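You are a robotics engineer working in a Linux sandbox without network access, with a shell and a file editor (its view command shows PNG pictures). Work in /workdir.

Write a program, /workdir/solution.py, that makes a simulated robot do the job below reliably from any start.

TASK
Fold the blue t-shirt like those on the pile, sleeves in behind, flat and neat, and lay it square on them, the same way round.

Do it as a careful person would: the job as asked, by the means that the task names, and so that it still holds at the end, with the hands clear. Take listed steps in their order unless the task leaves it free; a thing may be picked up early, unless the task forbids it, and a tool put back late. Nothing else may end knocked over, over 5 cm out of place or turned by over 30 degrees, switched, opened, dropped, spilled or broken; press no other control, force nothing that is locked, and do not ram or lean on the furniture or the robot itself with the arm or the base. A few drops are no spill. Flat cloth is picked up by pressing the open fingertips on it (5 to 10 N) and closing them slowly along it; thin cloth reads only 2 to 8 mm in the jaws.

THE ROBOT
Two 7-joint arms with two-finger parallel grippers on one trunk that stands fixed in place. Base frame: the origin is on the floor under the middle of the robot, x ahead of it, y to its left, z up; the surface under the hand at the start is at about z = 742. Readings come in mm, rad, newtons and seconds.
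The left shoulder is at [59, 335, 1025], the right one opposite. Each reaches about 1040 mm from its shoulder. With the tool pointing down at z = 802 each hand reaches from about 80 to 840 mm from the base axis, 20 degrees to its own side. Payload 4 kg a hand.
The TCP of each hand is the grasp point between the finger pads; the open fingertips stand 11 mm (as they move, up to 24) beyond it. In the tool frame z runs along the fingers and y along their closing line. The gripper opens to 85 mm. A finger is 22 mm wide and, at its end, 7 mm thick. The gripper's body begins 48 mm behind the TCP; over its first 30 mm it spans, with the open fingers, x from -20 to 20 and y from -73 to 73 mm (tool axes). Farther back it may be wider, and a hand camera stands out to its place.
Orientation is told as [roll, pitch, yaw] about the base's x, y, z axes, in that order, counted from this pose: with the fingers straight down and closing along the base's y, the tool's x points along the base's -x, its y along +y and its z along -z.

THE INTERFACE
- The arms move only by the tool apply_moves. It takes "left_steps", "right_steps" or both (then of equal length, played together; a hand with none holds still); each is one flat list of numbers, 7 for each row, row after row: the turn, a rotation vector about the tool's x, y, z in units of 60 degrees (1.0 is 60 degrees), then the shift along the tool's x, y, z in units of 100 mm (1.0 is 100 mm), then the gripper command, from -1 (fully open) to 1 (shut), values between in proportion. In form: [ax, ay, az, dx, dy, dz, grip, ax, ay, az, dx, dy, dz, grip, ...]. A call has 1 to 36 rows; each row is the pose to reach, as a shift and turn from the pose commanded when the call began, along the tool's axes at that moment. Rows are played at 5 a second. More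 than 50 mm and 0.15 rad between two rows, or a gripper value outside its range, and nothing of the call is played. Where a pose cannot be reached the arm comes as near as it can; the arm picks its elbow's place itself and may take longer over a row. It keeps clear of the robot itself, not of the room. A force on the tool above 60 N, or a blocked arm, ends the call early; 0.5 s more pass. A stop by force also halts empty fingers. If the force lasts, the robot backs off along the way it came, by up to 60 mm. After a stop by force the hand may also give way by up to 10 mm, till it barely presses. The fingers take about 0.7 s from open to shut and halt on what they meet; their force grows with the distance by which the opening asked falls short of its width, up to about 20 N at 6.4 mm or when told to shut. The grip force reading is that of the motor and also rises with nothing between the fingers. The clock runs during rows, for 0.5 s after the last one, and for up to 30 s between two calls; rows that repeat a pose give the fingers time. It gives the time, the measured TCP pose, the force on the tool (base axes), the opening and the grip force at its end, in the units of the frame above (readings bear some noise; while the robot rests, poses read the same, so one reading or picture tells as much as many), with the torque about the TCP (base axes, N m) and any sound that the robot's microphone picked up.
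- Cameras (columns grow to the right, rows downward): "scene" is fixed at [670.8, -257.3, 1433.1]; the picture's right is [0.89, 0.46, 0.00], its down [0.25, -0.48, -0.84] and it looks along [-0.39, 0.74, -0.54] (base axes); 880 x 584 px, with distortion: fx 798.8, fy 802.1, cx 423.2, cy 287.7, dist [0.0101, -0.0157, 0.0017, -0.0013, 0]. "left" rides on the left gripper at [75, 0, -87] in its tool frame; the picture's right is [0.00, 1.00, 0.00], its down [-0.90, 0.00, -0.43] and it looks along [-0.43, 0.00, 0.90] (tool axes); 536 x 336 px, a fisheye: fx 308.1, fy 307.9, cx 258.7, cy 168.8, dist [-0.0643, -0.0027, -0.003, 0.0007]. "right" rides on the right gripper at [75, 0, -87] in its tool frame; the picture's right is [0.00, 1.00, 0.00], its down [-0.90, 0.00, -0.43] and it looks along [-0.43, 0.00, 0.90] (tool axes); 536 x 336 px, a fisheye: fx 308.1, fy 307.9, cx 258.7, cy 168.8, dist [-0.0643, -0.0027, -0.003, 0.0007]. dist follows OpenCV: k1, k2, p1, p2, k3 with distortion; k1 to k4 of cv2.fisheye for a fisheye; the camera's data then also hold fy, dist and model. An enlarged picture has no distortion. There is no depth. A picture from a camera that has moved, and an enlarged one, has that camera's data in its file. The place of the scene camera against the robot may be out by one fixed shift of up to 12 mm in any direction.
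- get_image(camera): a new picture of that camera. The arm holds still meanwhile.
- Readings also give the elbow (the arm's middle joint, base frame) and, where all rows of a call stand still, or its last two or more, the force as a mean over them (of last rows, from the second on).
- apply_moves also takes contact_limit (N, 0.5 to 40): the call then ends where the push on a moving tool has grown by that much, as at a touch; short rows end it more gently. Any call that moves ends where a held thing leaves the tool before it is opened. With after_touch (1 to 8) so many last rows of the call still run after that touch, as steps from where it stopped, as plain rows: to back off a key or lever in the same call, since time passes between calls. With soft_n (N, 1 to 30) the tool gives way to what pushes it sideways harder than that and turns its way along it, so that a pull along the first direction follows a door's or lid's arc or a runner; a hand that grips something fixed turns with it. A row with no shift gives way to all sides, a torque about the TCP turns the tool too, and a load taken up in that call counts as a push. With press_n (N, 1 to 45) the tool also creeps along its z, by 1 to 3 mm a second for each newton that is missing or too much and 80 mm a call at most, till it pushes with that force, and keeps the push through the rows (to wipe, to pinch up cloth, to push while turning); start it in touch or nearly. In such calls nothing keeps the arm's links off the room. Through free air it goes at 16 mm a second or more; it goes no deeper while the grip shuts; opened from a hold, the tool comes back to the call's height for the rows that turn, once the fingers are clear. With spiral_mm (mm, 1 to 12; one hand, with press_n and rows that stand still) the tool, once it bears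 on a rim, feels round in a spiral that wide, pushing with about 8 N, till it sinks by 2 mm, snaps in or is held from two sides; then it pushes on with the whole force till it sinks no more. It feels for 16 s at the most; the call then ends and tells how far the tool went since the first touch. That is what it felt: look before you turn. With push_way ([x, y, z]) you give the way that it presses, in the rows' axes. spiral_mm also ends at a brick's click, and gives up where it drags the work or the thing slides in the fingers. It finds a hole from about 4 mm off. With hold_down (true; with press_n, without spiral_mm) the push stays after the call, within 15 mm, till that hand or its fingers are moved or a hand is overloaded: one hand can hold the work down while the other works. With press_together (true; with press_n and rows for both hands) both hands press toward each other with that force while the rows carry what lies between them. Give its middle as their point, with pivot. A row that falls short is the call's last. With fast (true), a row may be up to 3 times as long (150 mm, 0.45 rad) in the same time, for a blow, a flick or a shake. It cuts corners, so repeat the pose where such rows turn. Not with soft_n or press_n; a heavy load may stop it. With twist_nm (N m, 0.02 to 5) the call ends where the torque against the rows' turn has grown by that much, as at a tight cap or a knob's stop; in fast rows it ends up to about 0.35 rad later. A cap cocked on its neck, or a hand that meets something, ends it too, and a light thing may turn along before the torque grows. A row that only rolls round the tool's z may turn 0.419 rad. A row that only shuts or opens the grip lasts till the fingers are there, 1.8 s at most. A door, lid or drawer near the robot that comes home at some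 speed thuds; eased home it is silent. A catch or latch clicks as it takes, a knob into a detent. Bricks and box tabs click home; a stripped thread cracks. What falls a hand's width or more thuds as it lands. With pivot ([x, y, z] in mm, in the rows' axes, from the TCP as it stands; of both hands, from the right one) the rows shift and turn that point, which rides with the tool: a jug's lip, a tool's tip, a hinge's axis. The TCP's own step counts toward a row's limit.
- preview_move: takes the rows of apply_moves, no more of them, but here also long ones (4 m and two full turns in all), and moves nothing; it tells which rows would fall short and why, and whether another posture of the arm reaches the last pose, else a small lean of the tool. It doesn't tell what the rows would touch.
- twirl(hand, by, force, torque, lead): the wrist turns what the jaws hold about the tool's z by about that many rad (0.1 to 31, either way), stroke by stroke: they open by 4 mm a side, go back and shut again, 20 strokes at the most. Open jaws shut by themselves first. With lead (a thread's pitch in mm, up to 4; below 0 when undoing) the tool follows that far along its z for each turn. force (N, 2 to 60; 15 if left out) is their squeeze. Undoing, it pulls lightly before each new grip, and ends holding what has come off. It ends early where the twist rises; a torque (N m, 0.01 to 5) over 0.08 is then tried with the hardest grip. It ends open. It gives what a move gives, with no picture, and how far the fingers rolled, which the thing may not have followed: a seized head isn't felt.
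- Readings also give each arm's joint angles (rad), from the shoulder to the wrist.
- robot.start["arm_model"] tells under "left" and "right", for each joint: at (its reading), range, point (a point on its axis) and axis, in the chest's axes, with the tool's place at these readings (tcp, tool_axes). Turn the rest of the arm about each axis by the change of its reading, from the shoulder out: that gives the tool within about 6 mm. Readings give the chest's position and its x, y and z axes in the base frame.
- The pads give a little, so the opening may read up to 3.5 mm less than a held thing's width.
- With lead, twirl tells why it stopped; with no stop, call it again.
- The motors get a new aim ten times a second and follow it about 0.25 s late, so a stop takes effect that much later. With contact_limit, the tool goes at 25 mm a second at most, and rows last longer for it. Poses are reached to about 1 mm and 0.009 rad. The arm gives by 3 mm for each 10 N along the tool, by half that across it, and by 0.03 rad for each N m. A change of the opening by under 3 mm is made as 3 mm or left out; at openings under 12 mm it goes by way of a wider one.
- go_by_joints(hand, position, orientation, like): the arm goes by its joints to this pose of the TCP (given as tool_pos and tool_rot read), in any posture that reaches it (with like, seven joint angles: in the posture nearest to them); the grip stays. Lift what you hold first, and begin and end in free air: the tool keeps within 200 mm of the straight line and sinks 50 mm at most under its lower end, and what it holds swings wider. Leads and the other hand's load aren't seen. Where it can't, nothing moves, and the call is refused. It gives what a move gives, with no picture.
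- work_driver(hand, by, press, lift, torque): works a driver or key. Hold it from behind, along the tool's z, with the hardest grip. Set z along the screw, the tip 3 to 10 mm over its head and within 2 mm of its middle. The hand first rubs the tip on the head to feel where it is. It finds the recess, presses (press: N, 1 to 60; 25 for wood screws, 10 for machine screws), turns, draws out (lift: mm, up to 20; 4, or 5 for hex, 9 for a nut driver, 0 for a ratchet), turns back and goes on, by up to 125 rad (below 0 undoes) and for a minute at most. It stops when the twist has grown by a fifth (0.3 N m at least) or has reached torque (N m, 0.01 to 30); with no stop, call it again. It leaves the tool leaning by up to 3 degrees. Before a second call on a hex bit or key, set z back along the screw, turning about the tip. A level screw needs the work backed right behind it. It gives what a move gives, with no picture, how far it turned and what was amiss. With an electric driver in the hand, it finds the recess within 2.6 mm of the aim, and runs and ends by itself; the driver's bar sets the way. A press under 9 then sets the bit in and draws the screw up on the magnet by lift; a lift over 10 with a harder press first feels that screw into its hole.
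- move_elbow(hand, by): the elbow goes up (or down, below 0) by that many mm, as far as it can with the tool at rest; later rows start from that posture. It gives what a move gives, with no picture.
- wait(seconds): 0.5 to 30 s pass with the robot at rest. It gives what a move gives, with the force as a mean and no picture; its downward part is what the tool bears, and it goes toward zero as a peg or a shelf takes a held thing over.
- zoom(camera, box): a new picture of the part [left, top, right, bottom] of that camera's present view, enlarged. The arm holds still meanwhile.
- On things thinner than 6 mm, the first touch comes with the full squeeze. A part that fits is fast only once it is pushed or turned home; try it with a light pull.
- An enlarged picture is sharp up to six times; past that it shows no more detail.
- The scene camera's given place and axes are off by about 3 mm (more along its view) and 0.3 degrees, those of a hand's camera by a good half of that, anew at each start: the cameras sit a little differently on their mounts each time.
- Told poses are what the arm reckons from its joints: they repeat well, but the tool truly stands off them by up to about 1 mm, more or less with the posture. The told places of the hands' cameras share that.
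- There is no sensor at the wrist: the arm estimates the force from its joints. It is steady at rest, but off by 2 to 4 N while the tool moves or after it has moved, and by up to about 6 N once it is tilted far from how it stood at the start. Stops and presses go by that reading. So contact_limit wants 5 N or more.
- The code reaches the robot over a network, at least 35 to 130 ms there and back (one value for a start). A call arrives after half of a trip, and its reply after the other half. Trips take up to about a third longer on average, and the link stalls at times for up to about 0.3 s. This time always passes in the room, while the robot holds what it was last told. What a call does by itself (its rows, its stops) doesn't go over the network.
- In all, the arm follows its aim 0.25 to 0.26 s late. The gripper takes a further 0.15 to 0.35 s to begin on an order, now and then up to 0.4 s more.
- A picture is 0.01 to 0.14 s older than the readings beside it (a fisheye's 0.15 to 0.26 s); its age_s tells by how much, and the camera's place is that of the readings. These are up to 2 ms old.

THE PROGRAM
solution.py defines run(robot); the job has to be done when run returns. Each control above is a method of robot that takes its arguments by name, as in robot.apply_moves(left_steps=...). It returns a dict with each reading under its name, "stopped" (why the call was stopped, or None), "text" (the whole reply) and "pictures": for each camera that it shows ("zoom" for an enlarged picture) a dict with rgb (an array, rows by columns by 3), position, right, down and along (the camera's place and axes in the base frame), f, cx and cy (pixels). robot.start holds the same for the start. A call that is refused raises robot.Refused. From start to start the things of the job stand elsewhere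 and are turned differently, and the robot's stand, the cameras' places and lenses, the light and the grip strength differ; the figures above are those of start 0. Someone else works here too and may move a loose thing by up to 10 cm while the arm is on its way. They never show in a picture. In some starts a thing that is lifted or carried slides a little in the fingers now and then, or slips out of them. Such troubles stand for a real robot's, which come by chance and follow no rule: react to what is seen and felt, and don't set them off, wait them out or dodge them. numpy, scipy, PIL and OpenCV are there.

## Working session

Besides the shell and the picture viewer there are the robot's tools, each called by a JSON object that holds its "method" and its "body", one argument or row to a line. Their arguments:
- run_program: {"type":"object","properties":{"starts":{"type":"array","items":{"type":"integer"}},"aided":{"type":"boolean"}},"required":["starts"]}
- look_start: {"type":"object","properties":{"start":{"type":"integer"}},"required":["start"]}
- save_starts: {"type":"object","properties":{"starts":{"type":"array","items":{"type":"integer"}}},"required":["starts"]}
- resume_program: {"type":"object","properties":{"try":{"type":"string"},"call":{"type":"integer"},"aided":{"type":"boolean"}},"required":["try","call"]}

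Start 0 reads:
time: 0.0
left_tool_pos: [484.7, 593.3, 1083.2]
left_tool_rot: [0.0, 0.0, 0.0]
left_wrist_force: [0.0, 0.0, 0.0]
left_torque: [0.0, 0.0, 0.0]
left_width: 85.0
left_finger_force: 0.0
left_joint angles: [-0.213, 0.489, 0.616, 1.162, -0.274, 1.571, -2.37]
left_elbow: [254.9, 379.0, 1395.1]
right_tool_pos: [376.1, 13.7, 1092.7]
right_tool_rot: [0.0, -0.002, 0.002]
right_wrist_force: [0.0, 0.0, 0.0]
right_torque: [0.0, 0.0, 0.0]
right_width: 85.0
right_finger_force: 0.0
right_joint angles: [0.867, 0.37, 0.065, 1.248, -0.023, 1.524, 2.339]
right_elbow: [162.9, -217.1, 1417.0]
chest position: [-0.1, -0.0, 1024.8]
chest axes: [[1.0, 0.0, 0.0], [0.0, 1.0, 0.0], [0.0, 0.0, 1.0]]
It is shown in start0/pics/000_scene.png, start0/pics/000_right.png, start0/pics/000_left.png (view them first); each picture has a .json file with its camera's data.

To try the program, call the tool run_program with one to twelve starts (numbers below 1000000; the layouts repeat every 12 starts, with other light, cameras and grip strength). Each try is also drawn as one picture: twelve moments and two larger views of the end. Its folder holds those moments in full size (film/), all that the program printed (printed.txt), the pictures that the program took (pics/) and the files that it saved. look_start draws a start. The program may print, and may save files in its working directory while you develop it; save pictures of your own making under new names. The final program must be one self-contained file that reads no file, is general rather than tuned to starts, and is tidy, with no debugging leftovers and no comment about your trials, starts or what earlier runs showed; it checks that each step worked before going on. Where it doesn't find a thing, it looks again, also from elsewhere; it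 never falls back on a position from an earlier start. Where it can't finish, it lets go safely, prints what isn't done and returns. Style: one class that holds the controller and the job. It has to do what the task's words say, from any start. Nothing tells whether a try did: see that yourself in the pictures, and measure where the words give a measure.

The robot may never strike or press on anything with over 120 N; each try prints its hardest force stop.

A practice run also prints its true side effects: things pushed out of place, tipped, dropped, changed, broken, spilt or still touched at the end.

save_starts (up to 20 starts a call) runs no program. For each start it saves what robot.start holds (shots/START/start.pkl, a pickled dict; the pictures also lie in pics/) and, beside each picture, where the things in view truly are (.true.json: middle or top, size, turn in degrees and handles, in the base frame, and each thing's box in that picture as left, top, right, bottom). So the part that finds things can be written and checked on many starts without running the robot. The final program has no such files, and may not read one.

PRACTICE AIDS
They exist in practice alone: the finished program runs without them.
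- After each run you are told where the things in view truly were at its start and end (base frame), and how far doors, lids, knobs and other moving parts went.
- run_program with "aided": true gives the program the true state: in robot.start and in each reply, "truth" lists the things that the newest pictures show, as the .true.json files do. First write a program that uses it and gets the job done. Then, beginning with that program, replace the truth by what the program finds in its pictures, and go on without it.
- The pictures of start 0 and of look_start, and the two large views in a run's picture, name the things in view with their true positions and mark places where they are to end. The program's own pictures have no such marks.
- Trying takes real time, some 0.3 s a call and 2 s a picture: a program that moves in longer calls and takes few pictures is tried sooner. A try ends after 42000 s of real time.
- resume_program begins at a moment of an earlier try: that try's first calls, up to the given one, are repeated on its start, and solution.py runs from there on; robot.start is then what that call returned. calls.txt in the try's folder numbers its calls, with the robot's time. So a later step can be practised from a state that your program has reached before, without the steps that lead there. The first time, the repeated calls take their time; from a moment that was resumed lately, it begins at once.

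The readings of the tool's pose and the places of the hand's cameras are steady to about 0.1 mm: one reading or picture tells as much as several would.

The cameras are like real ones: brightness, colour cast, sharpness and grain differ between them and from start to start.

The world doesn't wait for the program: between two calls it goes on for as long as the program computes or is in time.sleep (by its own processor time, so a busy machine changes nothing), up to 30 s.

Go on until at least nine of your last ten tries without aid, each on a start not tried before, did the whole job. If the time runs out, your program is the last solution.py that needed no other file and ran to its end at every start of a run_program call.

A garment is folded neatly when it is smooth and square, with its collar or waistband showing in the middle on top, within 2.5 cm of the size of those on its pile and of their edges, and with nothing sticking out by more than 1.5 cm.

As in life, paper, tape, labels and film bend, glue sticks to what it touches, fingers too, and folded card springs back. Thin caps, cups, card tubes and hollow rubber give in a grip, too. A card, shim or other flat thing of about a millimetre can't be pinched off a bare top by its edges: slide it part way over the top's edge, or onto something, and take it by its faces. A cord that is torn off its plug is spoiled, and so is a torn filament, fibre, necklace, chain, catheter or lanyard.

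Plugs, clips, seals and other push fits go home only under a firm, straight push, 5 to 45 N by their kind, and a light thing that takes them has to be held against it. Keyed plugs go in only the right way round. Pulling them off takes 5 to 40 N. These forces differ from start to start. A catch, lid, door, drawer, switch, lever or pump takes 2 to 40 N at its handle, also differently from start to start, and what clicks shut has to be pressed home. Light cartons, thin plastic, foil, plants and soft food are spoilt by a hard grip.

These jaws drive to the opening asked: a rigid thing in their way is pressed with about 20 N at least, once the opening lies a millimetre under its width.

```bash
cd /workdir; ls -laR . | head -50; cat start0/pics/*.json; nproc; python3 -V
```

```text
.:
total 16
drwxr-xr-x  4 agent agent 4096 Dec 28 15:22 .
drwxr-xr-x 22 root  root  4096 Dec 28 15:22 ..
drwxr-xr-x  2 agent agent 4096 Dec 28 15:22 pics
drwxr-xr-x  3 agent agent 4096 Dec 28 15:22 start0

./pics:
total 8
drwxr-xr-x 2 agent agent 4096 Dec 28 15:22 .
drwxr-xr-x 4 agent agent 4096 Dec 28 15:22 ..

./start0:
total 12
drwxr-xr-x 3 agent agent 4096 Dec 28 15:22 .
drwxr-xr-x 4 agent agent 4096 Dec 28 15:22 ..
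drwxr-xr-x 2 agent agent 4096 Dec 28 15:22 pics

./start0/pics:
total 1176
drwxr-xr-x 2 agent agent   4096 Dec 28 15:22 .
drwxr-xr-x 3 agent agent   4096 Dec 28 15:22 ..
-rw-r--r-- 1 agent agent    272 Jan  1  1970 000_left.json
-rw-r--r-- 1 agent agent 229389 Jan  1  1970 000_left.png
-rw-r--r-- 1 agent agent    268 Jan  1  1970 000_right.json
-rw-r--r-- 1 agent agent 227578 Jan  1  1970 000_right.png
-rw-r--r-- 1 agent agent    275 Jan  1  1970 000_scene.json
-rw-r--r-- 1 agent agent 717601 Jan  1  1970 000_scene.png
{"position": [410.2, 594.1, 1169.6], "right": [-0.0002, 1.0, -0.0005], "down": [0.9024, 0.0005, 0.4307], "along": [0.4307, -0.0004, -0.9024], "f": 308.1, "cx": 258.7, "cy": 168.8, "fy": 307.9, "dist": [-0.0643, -0.0027, -0.003, 0.0007], "model": "fisheye", "age_s": 0.228}{"position": [300.1, 13.4, 1179.5], "right": [-0.002, 1.0, -0.0012], "down": [0.902, 0.0023, 0.4317], "along": [0.4318, -0.0003, -0.902], "f": 308.1, "cx": 258.7, "cy": 168.8, "fy": 307.9, "dist": [-0.0643, -0.0027, -0.003, 0.0007], "model": "fisheye", "age_s": 0.223}{"position": [670.8, -257.3, 1433.1], "right": [0.8868, 0.4621, 0.0], "down": [0.2514, -0.4825, -0.8391], "along": [-0.3877, 0.7441, -0.5441], "f": 798.8, "cx": 423.2, "cy": 287.7, "fy": 802.1, "dist": [0.0101, -0.0157, 0.0017, -0.0013, 0], "model": "radial", "age_s": 0.084}2
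Python 3.13.15
```

View /workdir/start0/pics/000_scene.png

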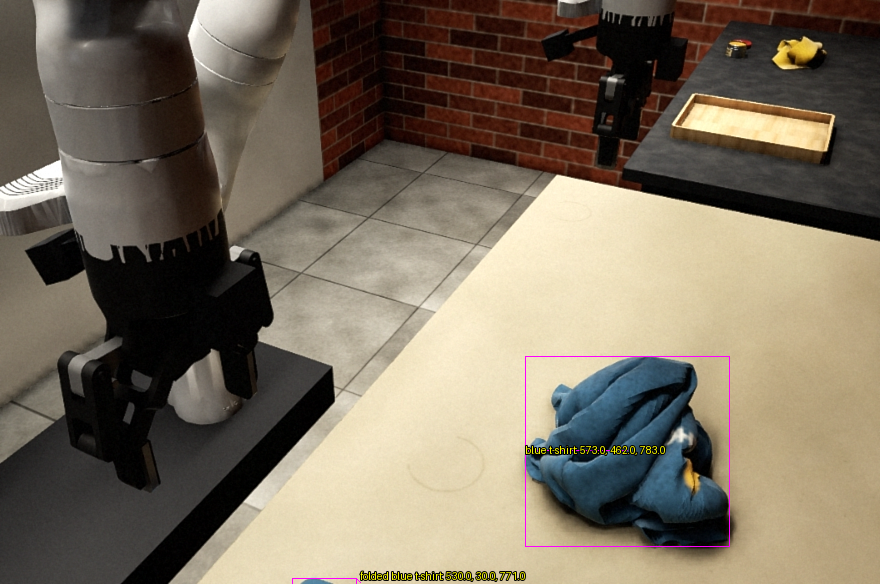

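View /workdir/start0/pics/000_right.png

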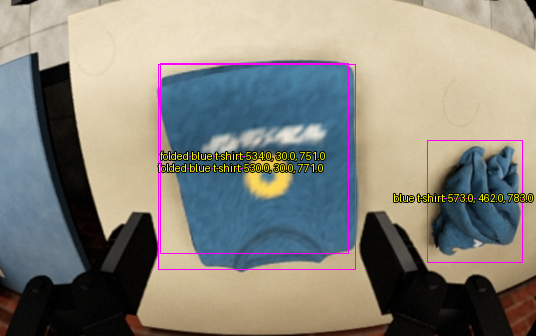

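View /workdir/start0/pics/000_left.png

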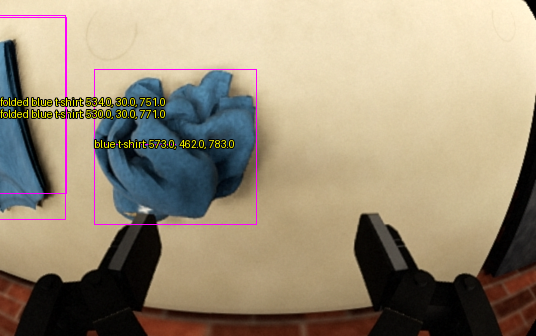

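{"method": "save_starts", "body": {
  "starts": [0,1,2,3,4,5,6,7,8,9,10,11,12,13,14,15,16,17,18,19]
}}

```text
shots/0: start.pkl, pics/000_scene.true.json, pics/000_right.true.json, pics/000_left.true.json
shots/1: start.pkl, pics/000_scene.true.json, pics/000_right.true.json, pics/000_left.true.json
shots/2: start.pkl, pics/000_scene.true.json, pics/000_right.true.json, pics/000_left.true.json
shots/3: start.pkl, pics/000_scene.true.json, pics/000_right.true.json, pics/000_left.true.json
shots/4: start.pkl, pics/000_scene.true.json, pics/000_right.true.json, pics/000_left.true.json
shots/5: start.pkl, pics/000_scene.true.json, pics/000_right.true.json, pics/000_left.true.json
shots/6: start.pkl, pics/000_scene.true.json, pics/000_right.true.json, pics/000_left.true.json
shots/7: start.pkl, pics/000_scene.true.json, pics/000_right.true.json, pics/000_left.true.json
shots/8: start.pkl, pics/000_scene.true.json, pics/000_right.true.json, pics/000_left.true.json
shots/9: start.pkl, pics/000_scene.true.json, pics/000_right.true.json, pics/000_left.true.json
shots/10: start.pkl, pics/000_scene.true.json, pics/000_right.true.json, pics/000_left.true.json
shots/11: start.pkl, pics/000_scene.true.json, pics/000_right.true.json, pics/000_left.true.json
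shots/12: start.pkl, pics/000_scene.true.json, pics/000_right.true.json, pics/000_left.true.json
shots/13: start.pkl, pics/000_scene.true.json, pics/000_right.true.json, pics/000_left.true.json
shots/14: start.pkl, pics/000_scene.true.json, pics/000_right.true.json, pics/000_left.true.json
shots/15: start.pkl, pics/000_scene.true.json, pics/000_right.true.json, pics/000_left.true.json
shots/16: start.pkl, pics/000_scene.true.json, pics/000_right.true.json, pics/000_left.true.json
shots/17: start.pkl, pics/000_scene.true.json, pics/000_right.true.json, pics/000_left.true.json
shots/18: start.pkl, pics/000_scene.true.json, pics/000_right.true.json, pics/000_left.true.json
shots/19: start.pkl, pics/000_scene.true.json, pics/000_right.true.json, pics/000_left.true.json
```

```bash
cd /workdir; ls -la shots/0 shots/0/pics; for i in 0 1; do cat shots/$i/pics/*.true.json; echo; done; python3 -c "
import pickle
d=pickle.load(open('shots/0/start.pkl','rb'))
for k,v in d.items():
    if k!='pictures': print(k,v)
    else:
        for c,p in v.items(): print(c,{a:(b if a!='rgb' else b.shape) for a,b in p.items()})
"; pip list 2>/dev/null; free -g; df -h .; which gcc g++ cc clang rustc go tcc as ld
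```

```text
shots/0:
total 2580
drwxr-xr-x  3 agent agent    4096 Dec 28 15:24 .
drwxr-xr-x 22 agent agent    4096 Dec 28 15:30 ..
drwxr-xr-x  2 agent agent    4096 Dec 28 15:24 pics
-rw-r--r--  1 agent agent 2627262 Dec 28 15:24 start.pkl

shots/0/pics:
total 1244
drwxr-xr-x 2 agent agent   4096 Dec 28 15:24 .
drwxr-xr-x 3 agent agent   4096 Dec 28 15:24 ..
-rw-r--r-- 1 agent agent    272 Jan  1  1970 000_left.json
-rw-r--r-- 1 agent agent 238987 Jan  1  1970 000_left.png
-rw-r--r-- 1 agent agent    747 Jan  1  1970 000_left.true.json
-rw-r--r-- 1 agent agent    268 Jan  1  1970 000_right.json
-rw-r--r-- 1 agent agent 235895 Jan  1  1970 000_right.png
-rw-r--r-- 1 agent agent    751 Jan  1  1970 000_right.true.json
-rw-r--r-- 1 agent agent    275 Jan  1  1970 000_scene.json
-rw-r--r-- 1 agent agent 759479 Jan  1  1970 000_scene.png
-rw-r--r-- 1 agent agent    724 Jan  1  1970 000_scene.true.json
{"time_s": 0.0, "things": [{"name": "blue t-shirt", "centre": [573.0, 462.0, 783.0], "corners": [[702.0, 403.0, 744.0], [626.0, 569.0, 749.0], [462.0, 557.0, 755.0], [515.0, 364.0, 771.0]], "top_z": 883.0, "own_corners": [[466.0, 557.0, 744.0], [581.0, 479.0, 743.0], [463.0, 426.0, 745.0], [541.0, 562.0, 743.0]], "lies_open": 0.13, "neck": [698.0, 397.0, 751.0], "box": [94, 69, 256, 224]}, {"name": "folded blue t-shirt", "centre": [530.0, 30.0, 771.0], "size": [286.0, 372.0, 20.0], "yaw": -83.0, "tilt": 0, "foot_top_z": [762.0, 781.0], "box": [-55, 15, 65, 219]}, {"name": "folded blue t-shirt", "centre": [534.0, 30.0, 751.0], "size": [286.0, 372.0, 20.0], "yaw": -85.0, "tilt": 0, "foot_top_z": [738.0, 764.0], "box": [-53, 17, 66, 193]}]}{"time_s": 0.0, "things": [{"name": "blue t-shirt", "centre": [573.0, 462.0, 783.0], "corners": [[702.0, 403.0, 744.0], [626.0, 569.0, 749.0],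 [462.0, 557.0, 755.0], [515.0, 364.0, 771.0]], "top_z": 883.0, "own_corners": [[466.0, 557.0, 744.0], [581.0, 479.0, 743.0], [463.0, 426.0, 745.0], [541.0, 562.0, 743.0]], "lies_open": 0.13, "neck": [698.0, 397.0, 751.0], "box": [427, 140, 522, 262]}, {"name": "folded blue t-shirt", "centre": [530.0, 30.0, 771.0], "size": [286.0, 372.0, 20.0], "yaw": -83.0, "tilt": 0, "foot_top_z": [762.0, 781.0], "box": [158, 64, 355, 269]}, {"name": "folded blue t-shirt", "centre": [534.0, 30.0, 751.0], "size": [286.0, 372.0, 20.0], "yaw": -85.0, "tilt": 0, "foot_top_z": [738.0, 764.0], "box": [160, 63, 348, 253]}]}{"time_s": 0.0, "things": [{"name": "blue t-shirt", "centre": [573.0, 462.0, 783.0], "corners": [[702.0, 403.0, 744.0], [626.0, 569.0, 749.0], [462.0, 557.0, 755.0], [515.0, 364.0, 771.0]], "top_z": 883.0, "own_corners": [[466.0, 557.0, 744.0], [581.0, 479.0, 743.0], [463.0, 426.0, 745.0], [541.0, 562.0, 743.0]], "lies_open": 0.13, "neck": [698.0, 397.0, 751.0], "box": [525, 356, 729, 546]}, {"name": "folded blue t-shirt", "centre": [530.0, 30.0, 771.0], "size": [286.0, 372.0, 20.0], "yaw": -83.0, "tilt": 0, "foot_top_z": [762.0, 781.0], "box": [292, 578, 356, 592]}, {"name": "folded blue t-shirt", "centre": [534.0, 30.0, 751.0], "size": [286.0, 372.0, 20.0], "yaw": -85.0, "tilt": 0, "foot_top_z": [738.0, 764.0]}]}
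{"time_s": 0.0, "things": [{"name": "blue t-shirt", "centre": [438.0, -415.0, 783.0], "corners": [[576.0, -443.0, 744.0], [465.0, -298.0, 750.0], [308.0, -348.0, 755.0], [403.0, -523.0, 771.0]], "top_z": 883.0, "own_corners": [[312.0, -347.0, 744.0], [441.0, -396.0, 743.0], [339.0, -475.0, 745.0], [384.0, -324.0, 743.0]], "lies_open": 0.13, "neck": [574.0, -450.0, 751.0], "box": [-25, 54, 94, 232]}]}{"time_s": 0.0, "things": [{"name": "blue t-shirt", "centre": [438.0, -415.0, 783.0], "corners": [[576.0, -443.0, 744.0], [465.0, -298.0, 750.0], [308.0, -348.0, 755.0], [403.0, -523.0, 771.0]], "top_z": 883.0, "own_corners": [[312.0, -347.0, 744.0], [441.0, -396.0, 743.0], [339.0, -475.0, 745.0], [384.0, -324.0, 743.0]], "lies_open": 0.13, "neck": [574.0, -450.0, 751.0], "box": [209, 88, 358, 241]}]}{"time_s": 0.0, "things": [{"name": "blue t-shirt", "centre": [438.0, -415.0, 783.0], "corners": [[576.0, -443.0, 744.0], [465.0, -298.0, 750.0], [308.0, -348.0, 755.0], [403.0, -523.0, 771.0]], "top_z": 883.0, "own_corners": [[312.0, -347.0, 744.0], [441.0, -396.0, 743.0], [339.0, -475.0, 745.0], [384.0, -324.0, 743.0]], "lies_open": 0.13, "neck": [574.0, -450.0, 751.0], "box": [150, 339, 407, 538]}]}
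stopped None
text time: 0.0
left_tool_pos: [484.7, 593.3, 1083.2]
left_tool_rot: [0.0, 0.0, 0.0]
left_wrist_force: [0.0, 0.0, 0.0]
left_torque: [0.0, 0.0, 0.0]
left_width: 85.0
left_finger_force: 0.0
left_joint angles: [-0.213, 0.489, 0.616, 1.162, -0.274, 1.571, -2.37]
left_elbow: [254.9, 379.0, 1395.1]
right_tool_pos: [376.1, 13.7, 1092.7]
right_tool_rot: [0.0, -0.002, 0.002]
right_wrist_force: [0.0, 0.0, 0.0]
right_torque: [0.0, 0.0, 0.0]
right_width: 85.0
right_finger_force: 0.0
right_joint angles: [0.867, 0.37, 0.065, 1.248, -0.023, 1.524, 2.339]
right_elbow: [162.9, -217.1, 1417.0]
chest position: [-0.1, -0.0, 1024.8]
chest axes: [[1.0, 0.0, 0.0], [0.0, 1.0, 0.0], [0.0, 0.0, 1.0]]
time 0.0
left_tool_pos [484.7, 593.3, 1083.2]
left_tool_rot [0.0, 0.0, 0.0]
left_wrist_force [0.0, 0.0, 0.0]
left_torque [0.0, 0.0, 0.0]
left_width 85.0
left_finger_force 0.0
left_joint angles [-0.213, 0.489, 0.616, 1.162, -0.274, 1.571, -2.37]
left_elbow [254.9, 379.0, 1395.1]
right_tool_pos [376.1, 13.7, 1092.7]
right_tool_rot [0.0, -0.002, 0.002]
right_wrist_force [0.0, 0.0, 0.0]
right_torque [0.0, 0.0, 0.0]
right_width 85.0
right_finger_force 0.0
right_joint angles [0.867, 0.37, 0.065, 1.248, -0.023, 1.524, 2.339]
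right_elbow [162.9, -217.1, 1417.0]
chest position [-0.1, -0.0, 1024.8]
chest axes [[1.0, 0.0, 0.0], [0.0, 1.0, 0.0], [0.0, 0.0, 1.0]]
scene {'position': array([ 670.8, -257.3, 1433.1]), 'right': array([0.8868, 0.4621, 0.    ]), 'down': array([ 0.2514, -0.4825, -0.8391]), 'along': array([-0.3877,  0.7441, -0.5441]), 'f': 798.8, 'cx': 423.2, 'cy': 287.7, 'fy': 802.1, 'dist': array([ 0.0101, -0.0157,  0.0017, -0.0013,  0.    ]), 'model': 'radial', 'age_s': 0.084, 'rgb': (584, 880, 3)}
right {'position': array([ 300.1,   13.4, 1179.5]), 'right': array([-0.002 ,  1.    , -0.0012]), 'down': array([0.902 , 0.0023, 0.4317]), 'along': array([ 4.318e-01, -3.000e-04, -9.020e-01]), 'f': 308.1, 'cx': 258.7, 'cy': 168.8, 'fy': 307.9, 'dist': array([-0.0643, -0.0027, -0.003 ,  0.0007]), 'model': 'fisheye', 'age_s': 0.223, 'rgb': (336, 536, 3)}
left {'position': array([ 410.2,  594.1, 1169.6]), 'right': array([-2.e-04,  1.e+00, -5.e-04]), 'down': array([9.024e-01, 5.000e-04, 4.307e-01]), 'along': array([ 4.307e-01, -4.000e-04, -9.024e-01]), 'f': 308.1, 'cx': 258.7, 'cy': 168.8, 'fy': 307.9, 'dist': array([-0.0643, -0.0027, -0.003 ,  0.0007]), 'model': 'fisheye', 'age_s': 0.228, 'rgb': (336, 536, 3)}
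arm_model {'left': {'at': [-0.21241, 0.48817, 0.61662, 1.16274, -0.27471, 1.5701, -2.36963], 'range': [[-3.05433, 3.05433], [-2.19911, 2.19911], [-3.05433, 3.05433], [0.03491, 2.53073], [-3.05433, 3.05433], [-2.04204, 2.04204], [-3.05433, 3.05433]], 'point': [[60.0, 330.0, -128.4], [58.9, 335.3, 0.0], [154.0, 362.3, 185.8], [254.7, 378.7, 369.9], [408.3, 519.7, 368.0], [484.4, 593.4, 367.9], [484.5, 593.3, 200.5]], 'axis': [[0.0, 0.0, -1.0], [-0.2108, 0.9775, 0.0], [0.4585, 0.0989, 0.8832], [-0.6712, 0.6898, 0.2712], [0.7166, 0.6975, -0.0007], [-0.6975, 0.7166, 0.0], [-0.0001, -0.0001, -1.0]], 'slides': [False, False, False, False, False, False, False], 'tcp': [484.5, 593.3, 58.4], 'tool_axes': [[-1.0, 0.0, 0.0001], [0.0, 1.0, -0.0001], [-0.0001, -0.0001, -1.0]]}, 'right': {'at': [0.86743, 0.36966, 0.06528, 1.24861, -0.02217, 1.52385, 2.33804], 'range': [[-3.05433, 3.05433], [-2.19911, 2.19911], [-3.05433, 3.05433], [0.03491, 2.53073], [-3.05433, 3.05433], [-2.04204, 2.04204], [-3.05433, 3.05433]], 'point': [[60.0, -330.0, -128.4], [64.1, -333.5, 0.0], [118.1, -279.6, 196.2], [162.7, -217.2, 392.2], [302.3, -62.7, 382.3], [375.5, 13.7, 377.3], [375.6, 13.7, 209.9]], 'axis': [[0.0, 0.0, 1.0], [-0.7627, 0.6468, 0.0], [-0.2337, -0.2756, -0.9324], [-0.7217, 0.6918, -0.0236], [-0.692, -0.7204, 0.0467], [-0.7212, 0.6927, -0.0014], [-0.0012, 0.0008, 1.0]], 'slides': [False, False, False, False, False, False, False], 'tcp': [375.8, 13.6, 67.8], 'tool_axes': [[-1.0, -0.0019, -0.0012], [-0.0019, 1.0, -0.0008], [0.0012, -0.0008, -1.0]]}}
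               total        used        free      shared  buff/cache   available
Mem:               3           0           3           0           0           3
Swap:              0           0           0
Filesystem      Size  Used Avail Use% Mounted on
/dev/vda        252G  1.4G   80G   2% /which: no gcc in (/usr/local/sbin:/usr/local/bin:/usr/sbin:/usr/bin:/sbin:/bin)
which: no g++ in (/usr/local/sbin:/usr/local/bin:/usr/sbin:/usr/bin:/sbin:/bin)
which: no cc in (/usr/local/sbin:/usr/local/bin:/usr/sbin:/usr/bin:/sbin:/bin)
which: no clang in (/usr/local/sbin:/usr/local/bin:/usr/sbin:/usr/bin:/sbin:/bin)
which: no rustc in (/usr/local/sbin:/usr/local/bin:/usr/sbin:/usr/bin:/sbin:/bin)
which: no go in (/usr/local/sbin:/usr/local/bin:/usr/sbin:/usr/bin:/sbin:/bin)
which: no tcc in (/usr/local/sbin:/usr/local/bin:/usr/sbin:/usr/bin:/sbin:/bin)
which: no as in (/usr/local/sbin:/usr/local/bin:/usr/sbin:/usr/bin:/sbin:/bin)
which: no ld in (/usr/local/sbin:/usr/local/bin:/usr/sbin:/usr/bin:/sbin:/bin)
```

```bash
cd /workdir; mkdir -p v; cat > mont.py <<'E'
import pickle,cv2,numpy as np,sys
for g in range(0,20,4):
    rows=[]
    for i in range(g,g+4):
        d=pickle.load(open(f'shots/{i}/start.pkl','rb'))
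        ims=[cv2.resize(np.array(d['pictures'][c]['rgb']),(536,336)) for c in ('scene','right','left')]
        r=np.hstack(ims); cv2.putText(r,str(i),(5,25),0,1,(255,0,0),2); rows.append(r)
    cv2.imwrite(f'v/m{g}.png',np.vstack(rows)[:,:,::-1])
E
python3 mont.py
```

```text
(no output)
```

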